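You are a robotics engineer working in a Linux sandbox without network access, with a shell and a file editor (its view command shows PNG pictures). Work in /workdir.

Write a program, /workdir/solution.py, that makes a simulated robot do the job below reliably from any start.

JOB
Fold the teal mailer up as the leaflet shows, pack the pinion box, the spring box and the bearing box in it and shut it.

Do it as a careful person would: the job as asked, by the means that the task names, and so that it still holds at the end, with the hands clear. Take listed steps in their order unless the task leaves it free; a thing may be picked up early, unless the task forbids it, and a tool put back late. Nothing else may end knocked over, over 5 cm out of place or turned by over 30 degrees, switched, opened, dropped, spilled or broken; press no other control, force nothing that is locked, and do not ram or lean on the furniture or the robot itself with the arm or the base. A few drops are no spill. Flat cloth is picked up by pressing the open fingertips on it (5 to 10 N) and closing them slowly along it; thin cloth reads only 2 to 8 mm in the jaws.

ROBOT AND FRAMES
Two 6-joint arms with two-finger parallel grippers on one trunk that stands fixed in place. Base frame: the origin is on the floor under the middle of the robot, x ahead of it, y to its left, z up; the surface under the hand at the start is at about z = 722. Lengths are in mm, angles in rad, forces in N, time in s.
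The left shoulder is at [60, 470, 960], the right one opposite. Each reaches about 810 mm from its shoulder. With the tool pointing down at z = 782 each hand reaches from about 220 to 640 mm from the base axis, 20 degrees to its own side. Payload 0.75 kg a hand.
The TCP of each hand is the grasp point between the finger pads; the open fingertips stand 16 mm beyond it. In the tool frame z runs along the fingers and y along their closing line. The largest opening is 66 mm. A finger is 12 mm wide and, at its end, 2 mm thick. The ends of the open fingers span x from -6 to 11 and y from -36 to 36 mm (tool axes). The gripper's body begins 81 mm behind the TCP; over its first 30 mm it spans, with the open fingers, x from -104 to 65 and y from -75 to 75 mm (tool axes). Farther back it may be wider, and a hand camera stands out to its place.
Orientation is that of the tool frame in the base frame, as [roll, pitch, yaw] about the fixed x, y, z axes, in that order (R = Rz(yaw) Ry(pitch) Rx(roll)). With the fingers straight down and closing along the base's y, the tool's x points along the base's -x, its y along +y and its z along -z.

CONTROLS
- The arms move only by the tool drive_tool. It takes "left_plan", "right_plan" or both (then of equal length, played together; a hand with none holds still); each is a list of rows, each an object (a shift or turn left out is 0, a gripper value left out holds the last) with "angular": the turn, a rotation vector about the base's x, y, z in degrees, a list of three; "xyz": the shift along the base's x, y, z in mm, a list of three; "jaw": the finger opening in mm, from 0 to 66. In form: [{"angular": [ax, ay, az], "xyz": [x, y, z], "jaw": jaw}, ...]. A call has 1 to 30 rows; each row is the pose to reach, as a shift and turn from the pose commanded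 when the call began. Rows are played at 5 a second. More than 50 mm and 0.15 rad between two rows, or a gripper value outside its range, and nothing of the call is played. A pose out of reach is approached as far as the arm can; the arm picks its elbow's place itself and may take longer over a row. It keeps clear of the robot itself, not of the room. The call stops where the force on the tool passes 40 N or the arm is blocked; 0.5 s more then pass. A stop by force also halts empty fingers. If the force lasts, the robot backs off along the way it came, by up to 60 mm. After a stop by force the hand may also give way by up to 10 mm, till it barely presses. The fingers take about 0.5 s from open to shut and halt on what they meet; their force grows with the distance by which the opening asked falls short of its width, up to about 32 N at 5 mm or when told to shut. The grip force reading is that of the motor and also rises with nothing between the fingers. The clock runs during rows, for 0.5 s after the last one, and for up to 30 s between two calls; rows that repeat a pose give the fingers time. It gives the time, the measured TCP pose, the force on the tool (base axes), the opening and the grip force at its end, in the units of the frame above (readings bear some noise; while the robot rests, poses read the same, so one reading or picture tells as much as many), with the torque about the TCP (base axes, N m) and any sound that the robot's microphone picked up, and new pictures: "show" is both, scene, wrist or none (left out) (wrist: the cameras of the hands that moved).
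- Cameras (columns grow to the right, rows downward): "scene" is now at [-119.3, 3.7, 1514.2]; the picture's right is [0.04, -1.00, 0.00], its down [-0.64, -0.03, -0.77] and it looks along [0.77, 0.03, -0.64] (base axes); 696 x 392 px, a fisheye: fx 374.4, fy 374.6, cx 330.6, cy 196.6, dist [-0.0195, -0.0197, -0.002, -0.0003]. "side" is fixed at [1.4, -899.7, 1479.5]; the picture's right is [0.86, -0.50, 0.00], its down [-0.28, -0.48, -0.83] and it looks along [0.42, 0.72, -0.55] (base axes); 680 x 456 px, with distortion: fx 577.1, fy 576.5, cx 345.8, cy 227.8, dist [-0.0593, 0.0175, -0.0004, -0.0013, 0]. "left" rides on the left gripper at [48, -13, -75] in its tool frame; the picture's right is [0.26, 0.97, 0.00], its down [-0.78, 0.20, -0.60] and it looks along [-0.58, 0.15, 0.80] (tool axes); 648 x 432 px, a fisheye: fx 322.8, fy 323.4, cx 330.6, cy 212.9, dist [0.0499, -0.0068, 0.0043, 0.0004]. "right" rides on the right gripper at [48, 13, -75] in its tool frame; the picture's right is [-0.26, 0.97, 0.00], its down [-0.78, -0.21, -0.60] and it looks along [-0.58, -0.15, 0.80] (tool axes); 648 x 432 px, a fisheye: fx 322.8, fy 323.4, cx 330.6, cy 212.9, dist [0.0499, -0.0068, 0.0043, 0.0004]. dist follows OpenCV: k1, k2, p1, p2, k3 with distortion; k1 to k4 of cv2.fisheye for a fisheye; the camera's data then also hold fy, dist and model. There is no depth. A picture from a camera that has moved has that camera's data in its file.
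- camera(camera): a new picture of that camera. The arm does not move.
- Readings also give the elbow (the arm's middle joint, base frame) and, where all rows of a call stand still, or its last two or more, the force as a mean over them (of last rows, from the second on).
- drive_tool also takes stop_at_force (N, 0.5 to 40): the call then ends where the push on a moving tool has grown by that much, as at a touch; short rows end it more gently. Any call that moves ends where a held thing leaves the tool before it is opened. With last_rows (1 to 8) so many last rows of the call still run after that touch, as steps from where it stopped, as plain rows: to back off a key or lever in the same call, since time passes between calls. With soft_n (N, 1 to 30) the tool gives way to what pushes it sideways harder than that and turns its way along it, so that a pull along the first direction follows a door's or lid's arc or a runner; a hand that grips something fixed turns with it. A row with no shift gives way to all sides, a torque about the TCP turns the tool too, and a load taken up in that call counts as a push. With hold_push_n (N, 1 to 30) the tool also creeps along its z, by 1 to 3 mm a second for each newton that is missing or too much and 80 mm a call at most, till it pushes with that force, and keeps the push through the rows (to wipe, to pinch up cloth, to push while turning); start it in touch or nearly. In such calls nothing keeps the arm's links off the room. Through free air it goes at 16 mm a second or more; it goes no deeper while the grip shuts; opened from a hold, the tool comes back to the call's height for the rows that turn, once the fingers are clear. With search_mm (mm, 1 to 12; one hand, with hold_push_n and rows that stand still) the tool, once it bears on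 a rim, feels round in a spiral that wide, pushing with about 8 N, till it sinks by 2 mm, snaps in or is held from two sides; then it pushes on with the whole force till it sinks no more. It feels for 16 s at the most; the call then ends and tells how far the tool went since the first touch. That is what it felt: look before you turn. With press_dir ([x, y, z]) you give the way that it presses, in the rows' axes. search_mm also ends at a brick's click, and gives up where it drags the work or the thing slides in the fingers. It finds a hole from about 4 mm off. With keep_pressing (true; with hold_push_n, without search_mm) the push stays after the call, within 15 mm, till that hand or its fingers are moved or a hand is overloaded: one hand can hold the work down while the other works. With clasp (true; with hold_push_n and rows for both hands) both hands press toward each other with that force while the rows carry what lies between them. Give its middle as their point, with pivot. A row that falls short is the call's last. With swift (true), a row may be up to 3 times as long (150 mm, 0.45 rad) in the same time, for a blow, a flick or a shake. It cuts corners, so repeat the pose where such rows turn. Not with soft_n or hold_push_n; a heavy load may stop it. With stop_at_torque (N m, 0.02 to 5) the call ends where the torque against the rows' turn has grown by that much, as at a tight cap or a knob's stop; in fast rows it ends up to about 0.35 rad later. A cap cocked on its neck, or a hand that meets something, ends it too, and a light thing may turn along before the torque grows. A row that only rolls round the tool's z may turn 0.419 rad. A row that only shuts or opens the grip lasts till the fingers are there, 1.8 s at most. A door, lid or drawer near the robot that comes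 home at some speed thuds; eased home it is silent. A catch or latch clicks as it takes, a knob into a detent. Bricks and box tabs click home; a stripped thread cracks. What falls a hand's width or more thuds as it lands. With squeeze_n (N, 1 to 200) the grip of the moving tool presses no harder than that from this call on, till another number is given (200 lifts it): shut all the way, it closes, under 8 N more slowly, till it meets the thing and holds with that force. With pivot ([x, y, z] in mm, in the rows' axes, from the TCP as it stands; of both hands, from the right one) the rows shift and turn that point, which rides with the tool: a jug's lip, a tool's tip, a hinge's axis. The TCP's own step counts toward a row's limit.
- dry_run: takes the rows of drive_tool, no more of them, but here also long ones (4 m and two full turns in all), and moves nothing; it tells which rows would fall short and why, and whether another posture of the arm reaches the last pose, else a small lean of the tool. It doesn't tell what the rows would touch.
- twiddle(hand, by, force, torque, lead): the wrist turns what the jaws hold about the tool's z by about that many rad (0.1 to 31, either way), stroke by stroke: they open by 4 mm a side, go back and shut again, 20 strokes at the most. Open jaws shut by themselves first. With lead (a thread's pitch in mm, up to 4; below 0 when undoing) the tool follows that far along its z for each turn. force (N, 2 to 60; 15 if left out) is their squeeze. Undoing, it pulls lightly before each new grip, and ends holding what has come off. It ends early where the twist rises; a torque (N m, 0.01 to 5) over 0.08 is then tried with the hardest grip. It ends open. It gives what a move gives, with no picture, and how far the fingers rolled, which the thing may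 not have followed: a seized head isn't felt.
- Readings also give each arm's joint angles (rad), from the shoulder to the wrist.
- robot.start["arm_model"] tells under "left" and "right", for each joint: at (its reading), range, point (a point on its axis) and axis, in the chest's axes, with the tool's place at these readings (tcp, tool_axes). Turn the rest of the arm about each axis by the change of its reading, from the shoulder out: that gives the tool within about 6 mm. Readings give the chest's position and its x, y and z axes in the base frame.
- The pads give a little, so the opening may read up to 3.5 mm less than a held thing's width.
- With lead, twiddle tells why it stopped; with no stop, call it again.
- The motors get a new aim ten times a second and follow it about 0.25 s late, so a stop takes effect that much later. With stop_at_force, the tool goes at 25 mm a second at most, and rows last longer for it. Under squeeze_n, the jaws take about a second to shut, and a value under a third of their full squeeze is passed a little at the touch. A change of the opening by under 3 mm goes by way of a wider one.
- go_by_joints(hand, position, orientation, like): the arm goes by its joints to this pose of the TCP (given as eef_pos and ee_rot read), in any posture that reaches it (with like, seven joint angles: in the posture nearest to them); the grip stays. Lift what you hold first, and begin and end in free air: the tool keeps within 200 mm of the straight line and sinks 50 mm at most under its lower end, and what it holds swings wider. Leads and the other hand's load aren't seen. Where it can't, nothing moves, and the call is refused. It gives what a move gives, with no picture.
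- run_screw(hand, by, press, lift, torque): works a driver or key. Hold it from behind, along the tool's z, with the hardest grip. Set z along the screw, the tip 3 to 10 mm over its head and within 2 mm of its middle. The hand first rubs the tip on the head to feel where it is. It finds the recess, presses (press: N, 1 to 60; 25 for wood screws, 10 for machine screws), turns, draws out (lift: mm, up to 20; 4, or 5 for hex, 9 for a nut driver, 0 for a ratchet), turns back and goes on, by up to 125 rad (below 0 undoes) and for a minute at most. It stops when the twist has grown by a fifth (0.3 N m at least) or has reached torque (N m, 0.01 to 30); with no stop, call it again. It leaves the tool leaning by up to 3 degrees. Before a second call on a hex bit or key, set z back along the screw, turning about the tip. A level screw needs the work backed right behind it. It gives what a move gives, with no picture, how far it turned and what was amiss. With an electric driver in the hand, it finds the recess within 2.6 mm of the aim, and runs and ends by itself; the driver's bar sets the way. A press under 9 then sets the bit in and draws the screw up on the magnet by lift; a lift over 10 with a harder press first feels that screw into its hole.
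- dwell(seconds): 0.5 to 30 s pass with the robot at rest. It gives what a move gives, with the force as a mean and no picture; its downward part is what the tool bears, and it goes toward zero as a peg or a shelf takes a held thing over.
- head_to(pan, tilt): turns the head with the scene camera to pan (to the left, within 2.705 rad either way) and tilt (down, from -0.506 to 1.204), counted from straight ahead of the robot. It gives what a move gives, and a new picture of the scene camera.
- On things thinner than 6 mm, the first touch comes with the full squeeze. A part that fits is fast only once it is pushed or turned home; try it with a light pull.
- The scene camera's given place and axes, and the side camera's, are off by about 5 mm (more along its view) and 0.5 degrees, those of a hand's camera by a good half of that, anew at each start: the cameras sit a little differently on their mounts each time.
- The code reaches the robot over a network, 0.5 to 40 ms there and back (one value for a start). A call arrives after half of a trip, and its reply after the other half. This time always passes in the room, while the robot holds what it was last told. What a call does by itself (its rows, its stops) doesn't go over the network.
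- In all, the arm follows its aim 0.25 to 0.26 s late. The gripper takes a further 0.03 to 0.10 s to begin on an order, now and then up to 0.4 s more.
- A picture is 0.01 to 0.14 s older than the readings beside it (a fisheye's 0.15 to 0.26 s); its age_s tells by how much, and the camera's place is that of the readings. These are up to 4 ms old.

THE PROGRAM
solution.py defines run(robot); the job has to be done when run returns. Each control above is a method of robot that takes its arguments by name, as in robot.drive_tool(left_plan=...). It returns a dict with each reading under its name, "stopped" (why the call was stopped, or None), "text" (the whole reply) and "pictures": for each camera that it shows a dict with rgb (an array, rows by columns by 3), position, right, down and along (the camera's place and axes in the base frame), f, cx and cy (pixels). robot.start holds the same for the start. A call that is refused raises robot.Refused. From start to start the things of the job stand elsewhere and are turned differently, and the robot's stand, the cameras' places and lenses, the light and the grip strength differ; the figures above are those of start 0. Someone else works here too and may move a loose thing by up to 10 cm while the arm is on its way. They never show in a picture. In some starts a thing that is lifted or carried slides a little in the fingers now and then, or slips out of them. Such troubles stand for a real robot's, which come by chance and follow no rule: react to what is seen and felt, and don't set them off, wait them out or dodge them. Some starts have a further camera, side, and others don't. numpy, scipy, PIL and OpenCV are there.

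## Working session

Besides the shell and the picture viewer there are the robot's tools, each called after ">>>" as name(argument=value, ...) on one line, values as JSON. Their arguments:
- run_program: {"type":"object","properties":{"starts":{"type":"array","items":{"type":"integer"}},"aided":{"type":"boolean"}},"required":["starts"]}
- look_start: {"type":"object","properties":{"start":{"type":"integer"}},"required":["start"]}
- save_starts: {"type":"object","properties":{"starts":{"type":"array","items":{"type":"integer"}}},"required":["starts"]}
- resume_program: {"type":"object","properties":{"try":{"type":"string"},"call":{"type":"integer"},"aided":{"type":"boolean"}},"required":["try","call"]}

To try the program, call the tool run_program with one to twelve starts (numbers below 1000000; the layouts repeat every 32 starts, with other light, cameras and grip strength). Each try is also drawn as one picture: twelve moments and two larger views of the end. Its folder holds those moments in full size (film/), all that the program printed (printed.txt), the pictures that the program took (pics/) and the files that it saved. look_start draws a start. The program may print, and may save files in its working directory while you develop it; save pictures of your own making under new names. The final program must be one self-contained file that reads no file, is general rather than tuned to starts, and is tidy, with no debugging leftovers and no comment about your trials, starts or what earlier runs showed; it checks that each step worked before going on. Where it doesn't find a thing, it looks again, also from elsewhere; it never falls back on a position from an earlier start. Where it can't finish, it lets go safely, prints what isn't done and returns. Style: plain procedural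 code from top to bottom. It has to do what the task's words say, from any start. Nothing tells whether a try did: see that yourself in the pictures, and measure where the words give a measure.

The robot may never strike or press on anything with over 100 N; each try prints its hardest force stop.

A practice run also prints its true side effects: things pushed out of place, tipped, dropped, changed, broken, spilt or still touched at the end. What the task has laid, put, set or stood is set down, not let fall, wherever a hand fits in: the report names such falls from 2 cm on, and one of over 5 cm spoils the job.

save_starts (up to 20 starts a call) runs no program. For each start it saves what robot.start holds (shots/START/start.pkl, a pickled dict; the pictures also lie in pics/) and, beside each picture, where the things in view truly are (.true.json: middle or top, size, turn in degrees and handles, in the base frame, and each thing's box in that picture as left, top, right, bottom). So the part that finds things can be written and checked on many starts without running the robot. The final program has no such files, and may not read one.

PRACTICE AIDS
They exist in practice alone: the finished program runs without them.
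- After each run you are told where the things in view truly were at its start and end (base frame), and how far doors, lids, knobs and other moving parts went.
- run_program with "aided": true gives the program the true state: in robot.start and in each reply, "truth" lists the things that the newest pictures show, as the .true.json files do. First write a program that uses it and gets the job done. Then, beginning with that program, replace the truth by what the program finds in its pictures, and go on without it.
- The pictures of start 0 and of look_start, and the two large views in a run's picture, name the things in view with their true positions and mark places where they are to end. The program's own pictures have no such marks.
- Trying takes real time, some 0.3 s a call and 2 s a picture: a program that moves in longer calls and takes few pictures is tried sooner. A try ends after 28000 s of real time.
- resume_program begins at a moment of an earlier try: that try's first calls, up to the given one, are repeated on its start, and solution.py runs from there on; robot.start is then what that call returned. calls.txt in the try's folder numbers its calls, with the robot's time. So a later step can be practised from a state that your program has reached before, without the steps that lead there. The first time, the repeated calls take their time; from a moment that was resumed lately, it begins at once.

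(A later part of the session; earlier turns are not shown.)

View /tmp/b.png

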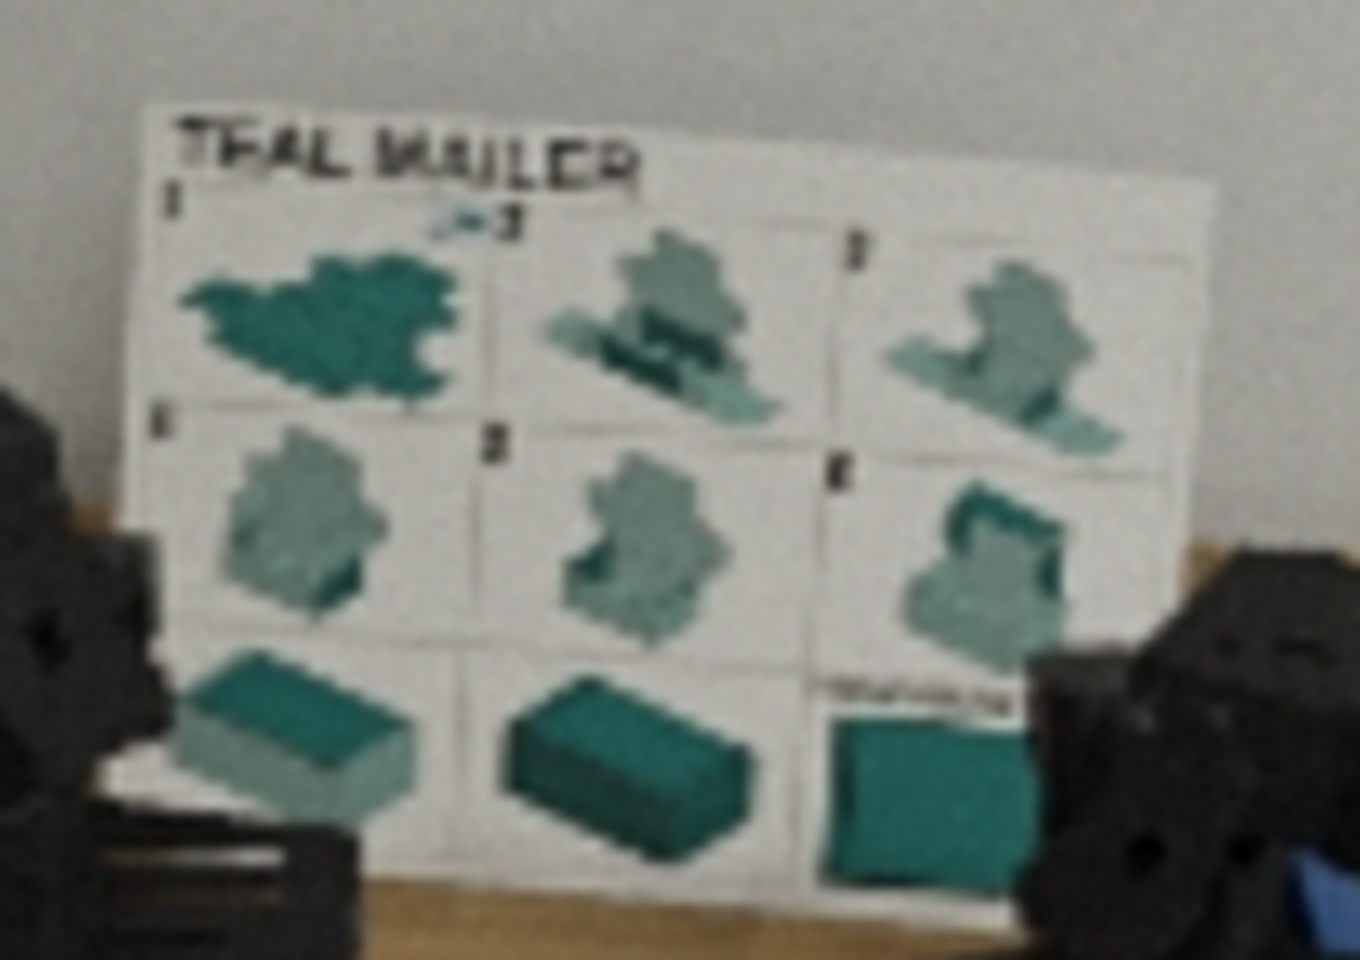

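>>> save_starts(starts=[16,17,18,19,20,21,22,23,24,25,26,27,28,29,30,31])

```text
shots/16: start.pkl, pics/000_scene.true.json, pics/000_right.true.json, pics/000_left.true.json, pics/000_side.true.json
shots/17: start.pkl, pics/000_scene.true.json, pics/000_right.true.json, pics/000_left.true.json, pics/000_side.true.json
shots/18: start.pkl, pics/000_scene.true.json, pics/000_right.true.json, pics/000_left.true.json, pics/000_side.true.json
shots/19: start.pkl, pics/000_scene.true.json, pics/000_right.true.json, pics/000_left.true.json, pics/000_side.true.json
shots/20: start.pkl, pics/000_scene.true.json, pics/000_right.true.json, pics/000_left.true.json, pics/000_side.true.json
shots/21: start.pkl, pics/000_scene.true.json, pics/000_right.true.json, pics/000_left.true.json, pics/000_side.true.json
shots/22: start.pkl, pics/000_scene.true.json, pics/000_right.true.json, pics/000_left.true.json, pics/000_side.true.json
shots/23: start.pkl, pics/000_scene.true.json, pics/000_right.true.json, pics/000_left.true.json, pics/000_side.true.json
shots/24: start.pkl, pics/000_scene.true.json, pics/000_right.true.json, pics/000_left.true.json, pics/000_side.true.json
shots/25: start.pkl, pics/000_scene.true.json, pics/000_right.true.json, pics/000_left.true.json, pics/000_side.true.json
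shots/26: start.pkl, pics/000_scene.true.json, pics/000_right.true.json, pics/000_left.true.json, pics/000_side.true.json
shots/27: start.pkl, pics/000_scene.true.json, pics/000_right.true.json, pics/000_left.true.json, pics/000_side.true.json
shots/28: start.pkl, pics/000_scene.true.json, pics/000_right.true.json, pics/000_left.true.json, pics/000_side.true.json
shots/29: start.pkl, pics/000_scene.true.json, pics/000_right.true.json, pics/000_left.true.json, pics/000_side.true.json
shots/30: start.pkl, pics/000_scene.true.json, pics/000_right.true.json, pics/000_left.true.json, pics/000_side.true.json
shots/31: start.pkl, pics/000_scene.true.json, pics/000_right.true.json, pics/000_left.true.json, pics/000_side.true.json
```

```bash
cd /workdir; python3 -c "
from PIL import Image
W=Image.new('RGB',(680*3,456*2))
for k,i in enumerate([1,2,4,12,13,14]):
    W.paste(Image.open(f'shots/{i}/pics/000_side.png'),(680*(k%3),456*(k//3)))
W.save('/tmp/a.png')
"
```

```text
(no output)
```

View /tmp/a.png

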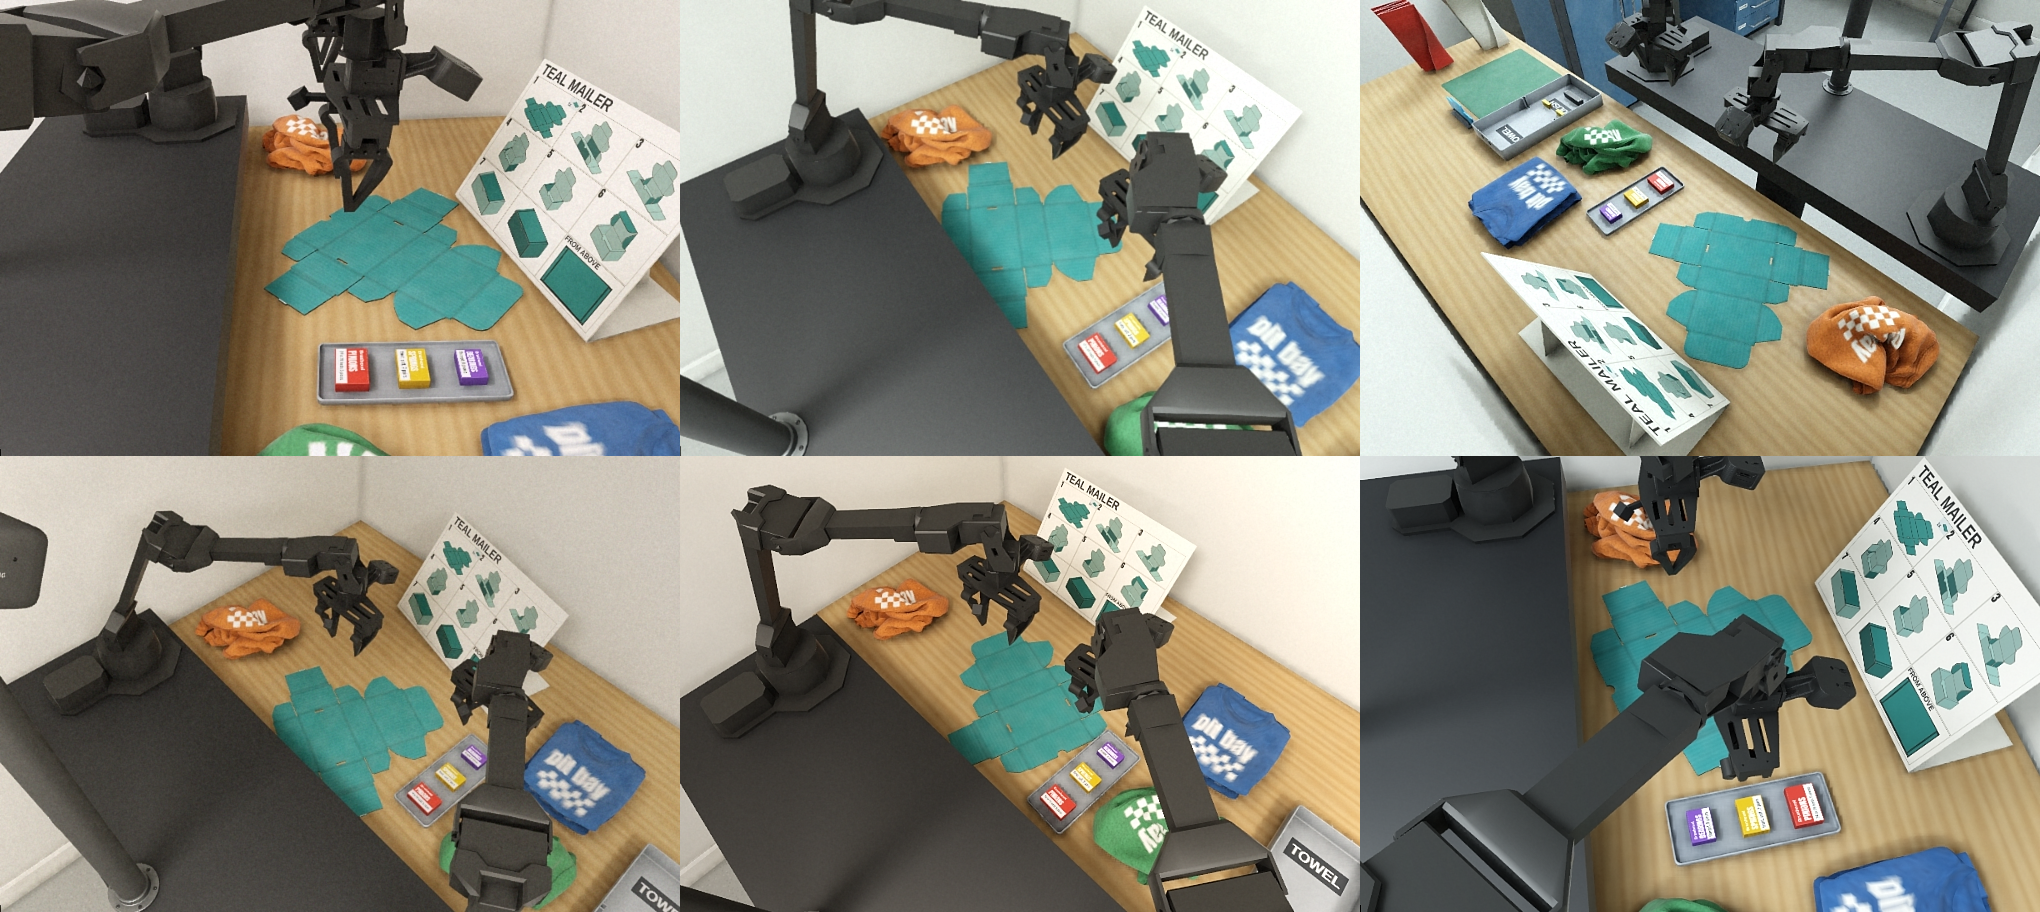

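```bash
mkdir -p /workdir/dev; cd /workdir; cat > dev/util.py <<'E'
import numpy as np, cv2, json, pickle, glob
from PIL import Image
def load_pic(path):
    p=json.load(open(path.replace('.png','.json')))
    p={k:(np.array(v) if isinstance(v,list) else v) for k,v in p.items()}
    p['rgb']=np.array(Image.open(path).convert('RGB'))
    return p
def project(p,P):
    P=np.asarray(P,float); d=P-p['position']
    x=d@p['right']; y=d@p['down']; z=d@p['along']
    k=p['dist']
    if p['model']=='fisheye':
        r=np.hypot(x,y)+1e-9; t=np.arctan2(r,z); t2=t*t
        td=t*(1+t2*(k[0]+t2*(k[1]+t2*(k[2]+t2*k[3]))))
        u=x/r*td; v=y/r*td
    else:
        a=x/z;b=y/z;r2=a*a+b*b; f=1+r2*(k[0]+r2*(k[1]+r2*k[4]))
        u=a*f+2*k[2]*a*b+k[3]*(r2+2*a*a); v=b*f+k[2]*(r2+2*b*b)+2*k[3]*a*b
    return np.stack([p['cx']+p['f']*u,p['cy']+p['fy']*v],-1)
def ortho(p,z,x0,x1,y0,y1,s=1.0):
    xs=np.arange(x1,x0,-1/s); ys=np.arange(y1,y0,-1/s)
    X,Y=np.meshgrid(xs,ys,indexing='ij')
    uv=project(p,np.stack([X,Y,np.full_like(X,z)],-1)).astype(np.float32)
    return cv2.remap(p['rgb'],uv[...,0],uv[...,1],cv2.INTER_CUBIC)
def truth(s):
    T={}
    for f in glob.glob(f'/workdir/shots/{s}/pics/*.true.json'):
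        for t in json.load(open(f))['things']: T[t['name']]=t
    return T
def start(s): return pickle.load(open(f'/workdir/shots/{s}/start.pkl','rb'))
E
cat > /tmp/s.py <<'E'
import sys; sys.path.insert(0,'/workdir/dev')
from util import *
names=set()
for half in range(2):
  ims=[]
  for s in range(16*half,16*half+16):
    d=start(s); T=truth(s); names|=set(T)
    im=ortho(d['pictures']['scene'],724,100,800,-400,600,0.5)
    for x in range(100,800,100): cv2.line(im,(0,(800-x)//2),(10,(800-x)//2),(255,0,0),1)
    cv2.line(im,(300,0),(300,350),(255,255,0),1)
    cv2.putText(im,str(s),(15,20),0,0.7,(255,0,0),2)
    ims.append(im)
    print(s,[(T[n].get('centre')[:2],T[n].get('yaw')) for n in ['teal mailer','pinion box','spring box','bearing box'] if n in T], T['teal mailer']['centre'][2],T['teal mailer']['size'],list(d['pictures']), d['head pan, tilt'])
  Image.fromarray(np.vstack([np.hstack(ims[i*4:i*4+4]) for i in range(4)])).save(f'/tmp/a{half}.png')
print(names)
E
python3 /tmp/s.py
```

```text
0 [([404.0, 142.0], -82.0), ([366.0, -192.0], -84.0), ([446.0, -184.0], -84.0), ([523.0, -176.0], -84.0)] 723.0 [166.0, 103.0, 3.0] ['scene', 'right', 'left', 'side'] [0.04, 0.696]
1 [([402.0, 169.0], -138.0), ([334.0, -127.0], -95.0), ([413.0, -134.0], -95.0), ([491.0, -140.0], -95.0)] 723.0 [166.0, 103.0, 3.0] ['scene', 'right', 'left', 'side'] [0.634, 0.792]
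2 [([279.0, 189.0], -118.0), ([295.0, -134.0], -93.0), ([375.0, -138.0], -93.0), ([453.0, -141.0], -93.0)] 723.0 [166.0, 103.0, 3.0] ['scene', 'right', 'left', 'side'] [-0.072, 0.674]
3 [([364.0, 96.0], -56.0), ([360.0, -170.0], -90.0), ([440.0, -170.0], -90.0), ([518.0, -169.0], -90.0)] 723.0 [166.0, 103.0, 3.0] ['scene', 'right', 'left', 'side'] [0.342, 1.201]
4 [([380.0, 121.0], -61.0), ([352.0, -175.0], -96.0), ([431.0, -184.0], -96.0), ([509.0, -192.0], -96.0)] 723.0 [166.0, 103.0, 3.0] ['scene', 'right', 'left', 'side'] [-0.265, 1.056]
5 [([353.0, 192.0], -103.0), ([360.0, -139.0], -85.0), ([439.0, -132.0], -85.0), ([517.0, -125.0], -85.0)] 723.0 [166.0, 103.0, 3.0] ['scene', 'right', 'left', 'side'] [0.185, 1.037]
6 [([322.0, 208.0], -80.0), ([333.0, -97.0], -88.0), ([413.0, -95.0], -88.0), ([491.0, -93.0], -88.0)] 723.0 [166.0, 103.0, 3.0] ['scene', 'right', 'left', 'side'] [0.504, 1.201]
7 [([361.0, 133.0], -87.0), ([329.0, -163.0], -90.0), ([409.0, -164.0], -90.0), ([487.0, -165.0], -90.0)] 723.0 [166.0, 103.0, 3.0] ['scene', 'right', 'left', 'side'] [-0.408, 1.201]
8 [([358.0, 141.0], -82.0), ([353.0, -134.0], -89.0), ([433.0, -132.0], -89.0), ([511.0, -130.0], -89.0)] 723.0 [166.0, 103.0, 3.0] ['scene', 'right', 'left', 'side'] [0.243, 0.812]
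9 [([321.0, 96.0], -102.0), ([385.0, -187.0], -72.0), ([461.0, -163.0], -72.0), ([535.0, -139.0], -72.0)] 723.0 [166.0, 103.0, 3.0] ['scene', 'right', 'left', 'side'] [-0.014, 1.107]
10 [([315.0, 117.0], -113.0), ([337.0, -171.0], -94.0), ([417.0, -177.0], -94.0), ([495.0, -182.0], -94.0)] 723.0 [166.0, 103.0, 3.0] ['scene', 'right', 'left', 'side'] [-0.141, 1.031]
11 [([336.0, 133.0], -67.0), ([357.0, -136.0], -90.0), ([437.0, -136.0], -90.0), ([515.0, -136.0], -90.0)] 723.0 [166.0, 103.0, 3.0] ['scene', 'right', 'left', 'side'] [0.234, 1.201]
12 [([305.0, 69.0], -112.0), ([343.0, -190.0], -92.0), ([423.0, -193.0], -92.0), ([501.0, -195.0], -92.0)] 723.0 [166.0, 103.0, 3.0] ['scene', 'right', 'left', 'side'] [0.323, 0.67]
13 [([394.0, 65.0], -19.0), ([266.0, -108.0], -94.0), ([346.0, -114.0], -94.0), ([424.0, -120.0], -94.0)] 723.0 [166.0, 103.0, 3.0] ['scene', 'right', 'left', 'side'] [0.611, 1.07]
14 [([328.0, 118.0], -74.0), ([491.0, -178.0], 92.0), ([411.0, -180.0], 92.0), ([333.0, -183.0], 92.0)] 723.0 [166.0, 103.0, 3.0] ['scene', 'right', 'left', 'side'] [0.246, 1.201]
15 [([332.0, 115.0], -97.0), ([371.0, -190.0], -85.0), ([451.0, -183.0], -85.0), ([529.0, -176.0], -85.0)] 723.0 [166.0, 103.0, 3.0] ['scene', 'right', 'left', 'side'] [-0.583, 1.201]
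16 [([292.0, 112.0], -92.0), ([548.0, -104.0], 98.0), ([469.0, -115.0], 98.0), ([391.0, -126.0], 98.0)] 723.0 [166.0, 103.0, 3.0] ['scene', 'right', 'left', 'side'] [-0.309, 1.035]
17 [([350.0, 112.0], -118.0), ([277.0, -179.0], -86.0), ([356.0, -174.0], -86.0), ([434.0, -169.0], -86.0)] 723.0 [166.0, 103.0, 3.0] ['scene', 'right', 'left', 'side'] [0.487, 0.738]
18 [([306.0, 141.0], -98.0), ([403.0, -162.0], -89.0), ([483.0, -162.0], -89.0), ([561.0, -161.0], -89.0)] 723.0 [166.0, 103.0, 3.0] ['scene', 'right', 'left', 'side'] [0.192, 0.764]
19 [([316.0, 97.0], -80.0), ([286.0, -186.0], -80.0), ([365.0, -172.0], -80.0), ([442.0, -159.0], -80.0)] 723.0 [166.0, 103.0, 3.0] ['scene', 'right', 'left', 'side'] [0.295, 1.154]
20 [([353.0, 222.0], -118.0), ([430.0, -85.0], -77.0), ([507.0, -66.0], -77.0), ([583.0, -48.0], -77.0)] 723.0 [166.0, 103.0, 3.0] ['scene', 'right', 'left', 'side'] [0.066, 1.127]
21 [([430.0, 129.0], -42.0), ([294.0, -140.0], -94.0), ([374.0, -145.0], -94.0), ([452.0, -150.0], -94.0)] 723.0 [166.0, 103.0, 3.0] ['scene', 'right', 'left', 'side'] [-0.251, 0.798]
22 [([356.0, 156.0], -92.0), ([379.0, -190.0], -84.0), ([459.0, -182.0], -84.0), ([537.0, -174.0], -84.0)] 723.0 [166.0, 103.0, 3.0] ['scene', 'right', 'left', 'side'] [-0.243, 0.831]
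23 [([300.0, 138.0], -119.0), ([368.0, -125.0], -83.0), ([448.0, -115.0], -83.0), ([525.0, -106.0], -83.0)] 723.0 [166.0, 103.0, 3.0] ['scene', 'right', 'left', 'side'] [0.283, 1.014]
24 [([301.0, 229.0], -104.0), ([271.0, -81.0], -85.0), ([351.0, -74.0], -85.0), ([428.0, -66.0], -85.0)] 723.0 [166.0, 103.0, 3.0] ['scene', 'right', 'left', 'side'] [0.494, 1.089]
25 [([399.0, 196.0], -96.0), ([271.0, -113.0], -87.0), ([351.0, -110.0], -87.0), ([429.0, -106.0], -87.0)] 723.0 [166.0, 103.0, 3.0] ['scene', 'right', 'left', 'side'] [-0.405, 1.031]
26 [([316.0, 120.0], -71.0), ([335.0, -178.0], -90.0), ([415.0, -177.0], -90.0), ([493.0, -177.0], -90.0)] 723.0 [166.0, 103.0, 3.0] ['scene', 'right', 'left', 'side'] [-0.183, 0.742]
27 [([334.0, 100.0], -87.0), ([317.0, -187.0], -76.0), ([395.0, -168.0], -76.0), ([471.0, -149.0], -76.0)] 723.0 [166.0, 103.0, 3.0] ['scene', 'right', 'left', 'side'] [-0.068, 1.131]
28 [([364.0, 119.0], -59.0), ([402.0, -160.0], -96.0), ([482.0, -168.0], -96.0), ([559.0, -176.0], -96.0)] 723.0 [166.0, 103.0, 3.0] ['scene', 'right', 'left', 'side'] [0.051, 0.801]
29 [([344.0, 176.0], -112.0), ([396.0, -86.0], -77.0), ([474.0, -68.0], -77.0), ([550.0, -50.0], -77.0)] 723.0 [166.0, 103.0, 3.0] ['scene', 'right', 'left', 'side'] [0.281, 0.646]
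30 [([309.0, 166.0], -114.0), ([316.0, -82.0], -87.0), ([396.0, -77.0], -87.0), ([474.0, -73.0], -87.0)] 723.0 [166.0, 103.0, 3.0] ['scene', 'right', 'left', 'side'] [0.056, 1.201]
31 [([411.0, 123.0], -40.0), ([279.0, -184.0], -78.0), ([357.0, -167.0], -78.0), ([434.0, -151.0], -78.0)] 723.0 [166.0, 103.0, 3.0] ['scene', 'right', 'left', 'side'] [-0.213, 0.859]
{'teal mailer back wall', 'teal mailer lid', 'teal mailer left outer wall', 'teal mailer left inner wall', 'spring box', 'teal mailer right back ear', 'teal mailer right inner wall', 'teal mailer left wall top', 'teal mailer right front ear', 'teal mailer right wall top', 'teal mailer left lid wing', 'teal mailer front wall', 'pinion box', 'teal mailer right lid wing', 'teal mailer right outer wall', 'teal mailer left back ear', 'teal mailer', 'order tray', 'teal mailer left front ear', 'teal mailer inside', 'teal mailer tuck flap', 'bearing box', 'green club t-shirt'}
```

View /tmp/a0.png

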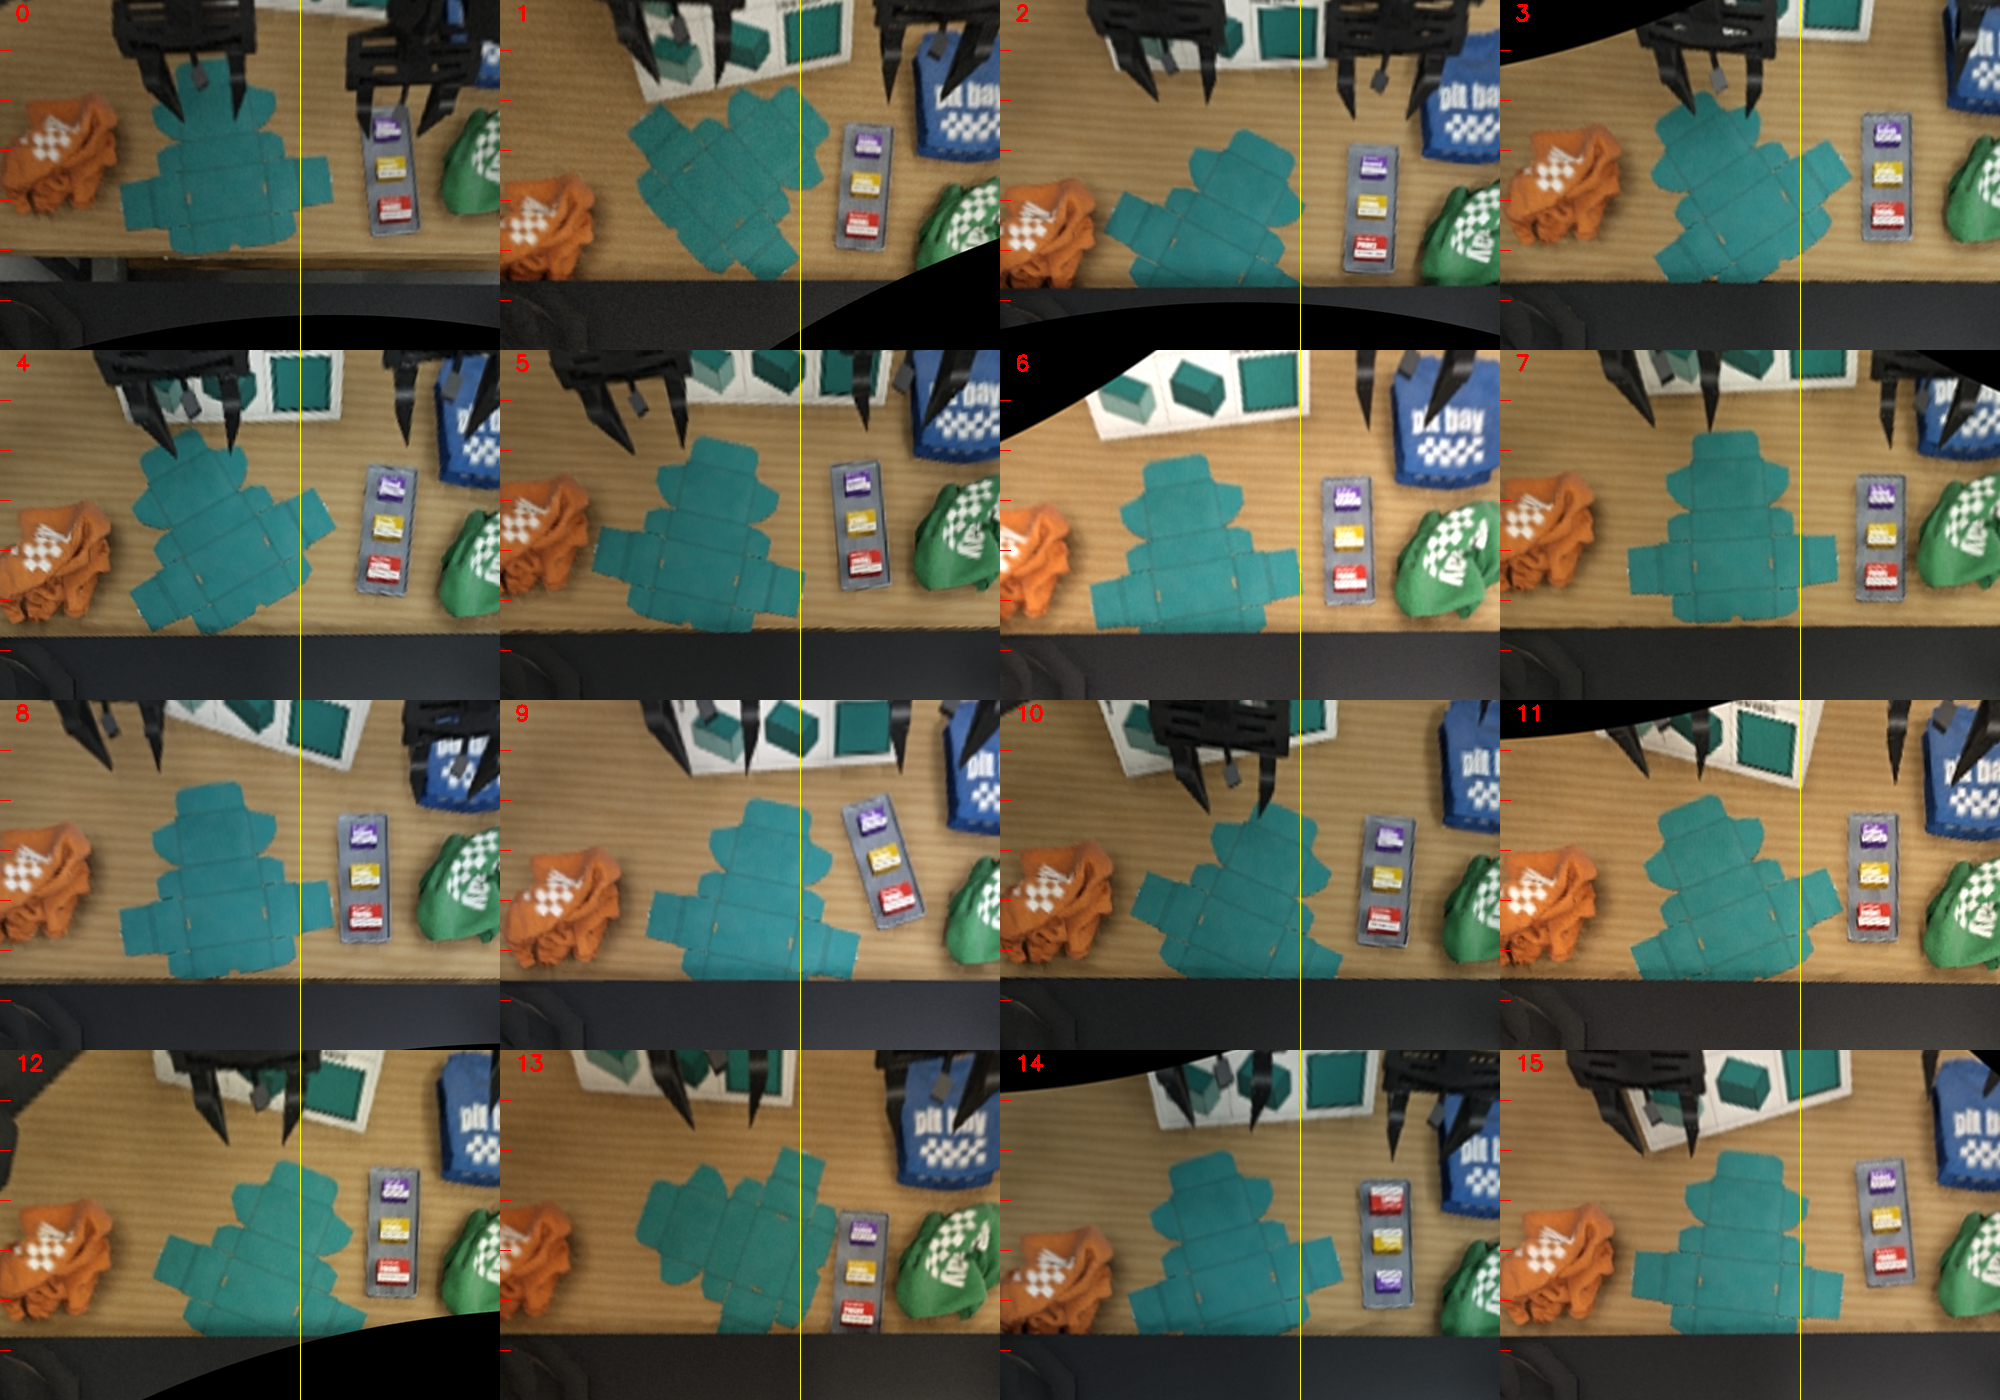

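View /tmp/a1.png

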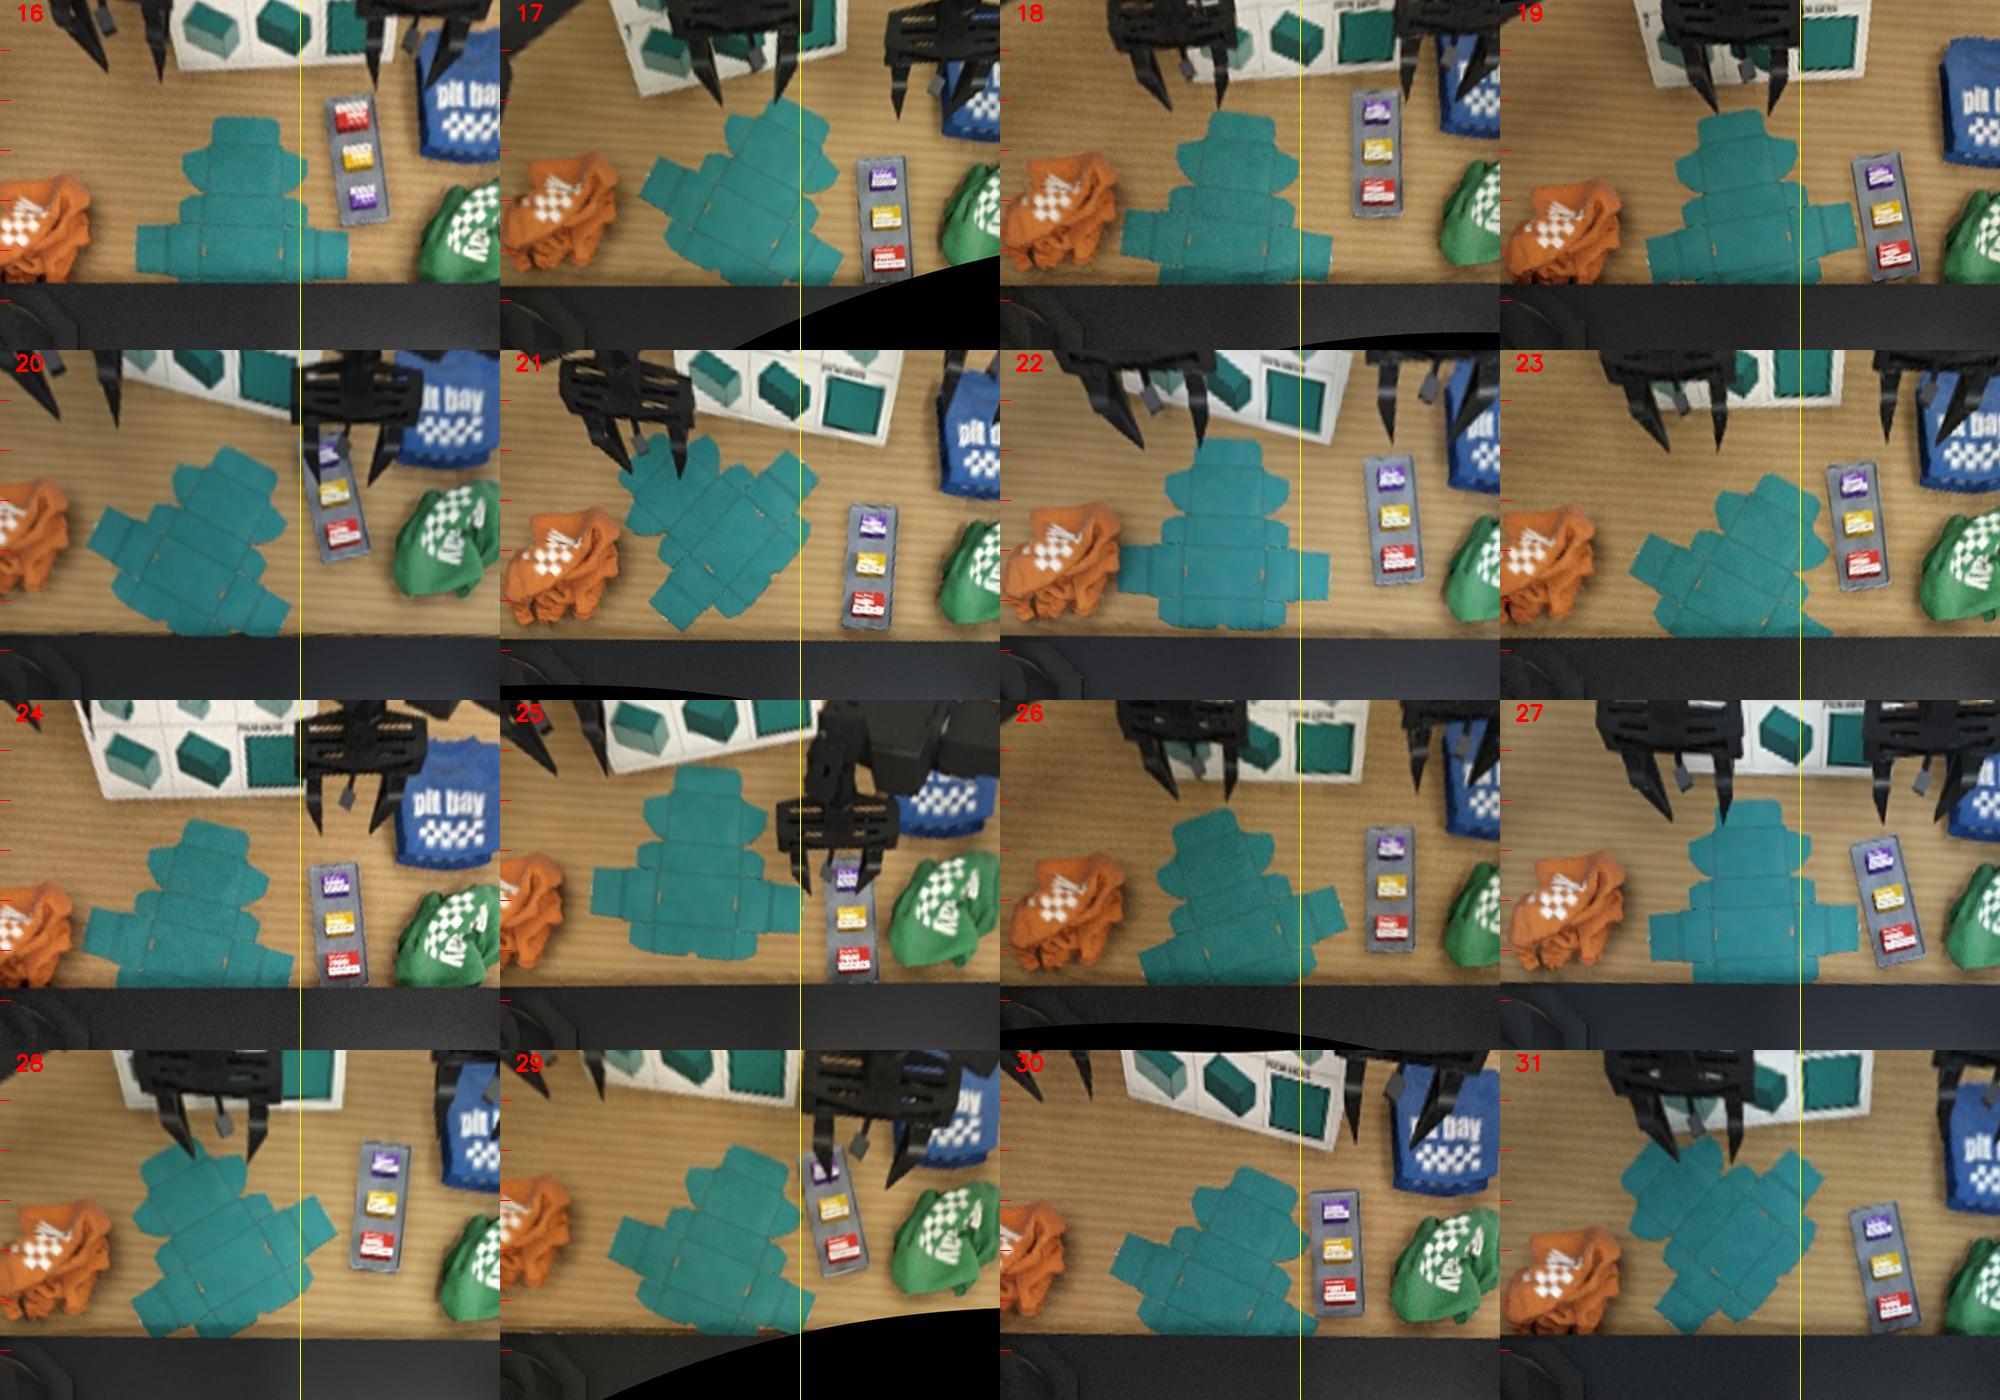

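```bash
cd /workdir; cat > solution.py <<'E'
import numpy as np, os, sys, time
from scipy.spatial.transform import Rotation as Rot
def run(robot):
    print(os.getcwd(), os.listdir('.'), os.path.exists('/workdir/dev/util.py'))
    print([a for a in dir(robot) if not a.startswith('_')])
    print(list(robot.start.keys()))
    r=robot.head_to(pan=0.2,tilt=0.95); print(r['text'])
    r=robot.drive_tool(right_plan=[{'xyz':[0,-20*i,0]} for i in range(1,5)],show='none'); print(r['text']); print(r.keys())
    r=robot.drive_tool(left_plan=[{'xyz':[10*i,0,-20*i]} for i in range(1,7)],show='both'); print(r['text'])
    r=robot.drive_tool(left_plan=[{'xyz':[0,0,-20*i],'jaw':0} for i in range(1,5)],show='both'); print(r['text'])
    r=robot.drive_tool(left_plan=[{'xyz':[0,0,-10*i]} for i in range(1,12)],stop_at_force=10,show='both'); print(r['text'])
    r=robot.camera(camera='side'); print(r['text'])
    r=robot.drive_tool(left_plan=[{'xyz':[0,0,0]} for i in range(1,3)]); print(r['text'])
    r=robot.drive_tool(left_plan=[{'xyz':[0,0,20*i]} for i in range(1,6)]); print(r['text'])
    r=robot.drive_tool(left_plan=[{'xyz':[10*i,0,10*i],'angular':[0,-7*i,0],'jaw':66} for i in range(1,9)],show='wrist'); print(r['text'])
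    r=robot.dry_run(left_plan=[{'xyz':[0,0,-100],'angular':[0,0,90]}]); print(r)
    print(r.get('truth'))
    print(robot.start['truth'])
E
```

```text
(no output)
```

>>> run_program(starts=[0], aided=true)

```text
start 0: the program ran to its end; ended at 14 s after 10 calls; force stops 0; side effects: none; picture: runs/003_start0/film.png
truly, at the start (base frame, mm): teal mailer middle [404.0, 142.0, 723.0], turned -82.0 degrees; pinion box middle [366.0, -192.0, 734.0], turned -84.0 degrees; teal mailer inside top [408.0, 143.0, 725.0], turned -82.0 degrees; spring box middle [446.0, -184.0, 734.0], turned -84.0 degrees; bearing box middle [523.0, -176.0, 734.0], turned -84.0 degrees; teal mailer front wall middle [323.0, 130.0, 723.0], turned to 0.0 degrees (shut 90.0, open 0.0); order tray middle [446.0, -184.0, 728.0], turned -84.0 degrees; teal mailer right inner wall middle [430.0, -36.0, 723.0], turned to -0.0 degrees (shut 90.0, open 0.0); teal mailer right front ear middle [339.0, 29.0, 723.0], turned to -0.0 degrees (shut 90.0, open 0.0); teal mailer right wall top middle [426.0, -4.0, 723.0], turned to -0.0 degrees (shut 90.0, open 0.0); teal mailer left front ear middle [309.0, 232.0, 723.0], turned to -0.0 degrees (shut 90.0, open 0.0); teal mailer right outer wall middle [421.0, 30.0, 723.0], turned to -0.0 degrees (shut 90.0, open 0.0); teal mailer left outer wall middle [387.0, 255.0, 723.0], turned to -0.0 degrees (shut 90.0, open 0.0); teal mailer back wall middle [485.0, 154.0, 723.0], turned to -0.0 degrees (shut 90.0, open 0.0); teal mailer left wall top middle [382.0, 289.0, 723.0], turned to -0.0 degrees (shut 90.0, open 0.0); teal mailer right back ear middle [499.0, 53.0, 723.0], turned to 0.0 degrees (shut 90.0, open 0.0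)
truly, at the end (base frame, mm): teal mailer middle [404.0, 142.0, 723.0], turned -82.0 degrees; pinion box middle [366.0, -192.0, 734.0], turned -84.0 degrees; teal mailer inside top [408.0, 143.0, 725.0], turned -82.0 degrees; spring box middle [446.0, -184.0, 734.0], turned -84.0 degrees; bearing box middle [523.0, -176.0, 734.0], turned -84.0 degrees; teal mailer back wall middle [485.0, 155.0, 723.0], turned to -0.0 degrees (shut 90.0, open 0.0); teal mailer right back ear middle [498.0, 53.0, 724.0], turned to 0.0 degrees (shut 90.0, open 0.0); teal mailer lid middle [564.0, 166.0, 723.0], turned to 0.0 degrees (shut 90.0, open 0.0); teal mailer right outer wall middle [420.0, 30.0, 724.0], turned to 0.0 degrees (shut 90.0, open 0.0); teal mailer right lid wing middle [578.0, 73.0, 723.0], turned to 0.0 degrees (shut 90.0, open 0.0); teal mailer left back ear middle [468.0, 256.0, 723.0], turned to 0.0 degrees (shut 90.0, open 0.0); teal mailer left lid wing middle [551.0, 260.0, 723.0], turned to -0.0 degrees (shut 90.0, open 0.0); teal mailer right wall top middle [425.0, -4.0, 724.0], turned to -0.0 degrees (shut 90.0, open 0.0); teal mailer left outer wall middle [387.0, 255.0, 724.0], turned to 0.0 degrees (shut 90.0, open 0.0); teal mailer front wall middle [323.0, 131.0, 724.0], turned to 0.0 degrees (shut 90.0, open 0.0); teal mailer tuck flap middle [640.0, 177.0, 723.0], turned to -0.0 degrees (shut 90.0, open 0.0)
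truly, parts that move: teal mailer front wall turns from 90 (shut) to 0 (open) degrees: 0 at the start, 0 to 0 on the way, 0 at the end; teal mailer right inner wall turns from 90 (shut) to 0 (open) degrees: -0 at the start, -0 to -0 on the way, -0 at the end; teal mailer right front ear turns from 90 (shut) to 0 (open) degrees: -0 at the start, -0 to -0 on the way, 0 at the end; teal mailer right wall top turns from 90 (shut) to 0 (open) degrees: -0 at the start, -0 to -0 on the way, -0 at the end; teal mailer left front ear turns from 90 (shut) to 0 (open) degrees: -0 at the start, -0 to -0 on the way, 0 at the end; teal mailer right outer wall turns from 90 (shut) to 0 (open) degrees: -0 at the start, -0 to -0 on the way, 0 at the end; teal mailer left outer wall turns from 90 (shut) to 0 (open) degrees: -0 at the start, -0 to -0 on the way, 0 at the end; teal mailer back wall turns from 90 (shut) to 0 (open) degrees: -0 at the start, -0 to -0 on the way, -0 at the end
725.0], 'size': [122.0, 76.0], 'yaw': -82.0}, {'name': 'spring box', 'centre': [446.0, -184.0, 734.0], 'size': [56.0, 40.0, 16.0], 'yaw': -84.0, 'tilt': 0, 'foot_top_z': [726.0, 742.0]}, {'name': 'bearing box', 'centre': [523.0, -176.0, 734.0], 'size': [50.0, 36.0, 16.0], 'yaw': -84.0, 'tilt': 0, 'foot_top_z': [726.0, 742.0]}, {'name': 'teal mailer front wall', 'centre': [323.0, 130.0, 723.0], 'moves': 'turns', 'axis': [-0.15, 0.99, 0.0], 'pivot': [353.0, 135.0, 723.0], 'now': 0.0, 'shut_open': [90.0, 0.0]}, {'name': 'order tray', 'centre': [446.0, -184.0, 728.0], 'size': [100.0, 250.0, 12.0], 'yaw': -84.0, 'tilt': 0, 'foot_top_z': [722.0, 734.0]}, {'name': 'teal mailer right inner wall', 'centre': [430.0, -36.0, 723.0], 'handles': [[434.0, -59.0, 723.0]], 'moves': 'turns', 'axis': [-0.99, -0.15, 0.0],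 'pivot': [426.0, -7.0, 723.0], 'now': -0.0, 'shut_open': [90.0, 0.0]}, {'name': 'teal mailer right front ear', 'centre': [339.0, 29.0, 723.0], 'handles': [[346.0, 13.0, 723.0]], 'moves': 'turns', 'axis': [-0.99, -0.15, 0.0], 'pivot': [334.0, 51.0, 723.0], 'now': -0.0, 'shut_open': [90.0, 0.0]}, {'name': 'teal mailer right wall top', 'centre': [426.0, -4.0, 723.0], 'moves': 'turns', 'axis': [-0.99, -0.15, 0.0], 'pivot': [425.0, 0.0, 723.0], 'now': -0.0, 'shut_open': [90.0, 0.0]}, {'name': 'teal mailer left front ear', 'centre': [309.0, 232.0, 723.0], 'handles': [[310.0, 249.0, 723.0]], 'moves': 'turns', 'axis': [0.99, 0.15, 0.0], 'pivot': [310.0, 209.0, 723.0], 'now': -0.0, 'shut_open': [90.0, 0.0]}, {'name': 'teal mailer right outer wall', 'centre': [421.0, 30.0, 723.0], 'moves': 'turns', 'axis': [-0.99, -0.15, 0.0], 'pivot': [416.0, 60.0, 723.0], 'now': -0.0, 'shut_open': [90.0, 0.0]}, {'name': 'teal mailer left outer wall', 'centre': [387.0, 255.0, 723.0], 'moves': 'turns', 'axis': [0.99, 0.15, 0.0], 'pivot': [392.0, 225.0, 723.0], 'now': -0.0, 'shut_open': [90.0, 0.0]}, {'name': 'teal mailer back wall', 'centre': [485.0, 154.0, 723.0], 'moves': 'turns', 'axis': [0.15, -0.99, 0.0], 'pivot': [455.0, 150.0, 723.0], 'now': -0.0, 'shut_open': [90.0, 0.0]}, {'name': 'teal mailer left wall top', 'centre': [382.0, 289.0, 723.0], 'moves': 'turns', 'axis': [0.99, 0.15, 0.0], 'pivot': [383.0, 285.0, 723.0], 'now': -0.0, 'shut_open': [90.0, 0.0]}, {'name': 'teal mailer right back ear', 'centre': [499.0, 53.0, 723.0], 'handles': [[497.0, 36.0, 723.0]], 'moves': 'turns', 'axis': [-0.99, -0.15, 0.0], 'pivot': [497.0, 75.0, 723.0], 'now': 0.0, 'shut_open': [90.0, 0.0]}]
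```

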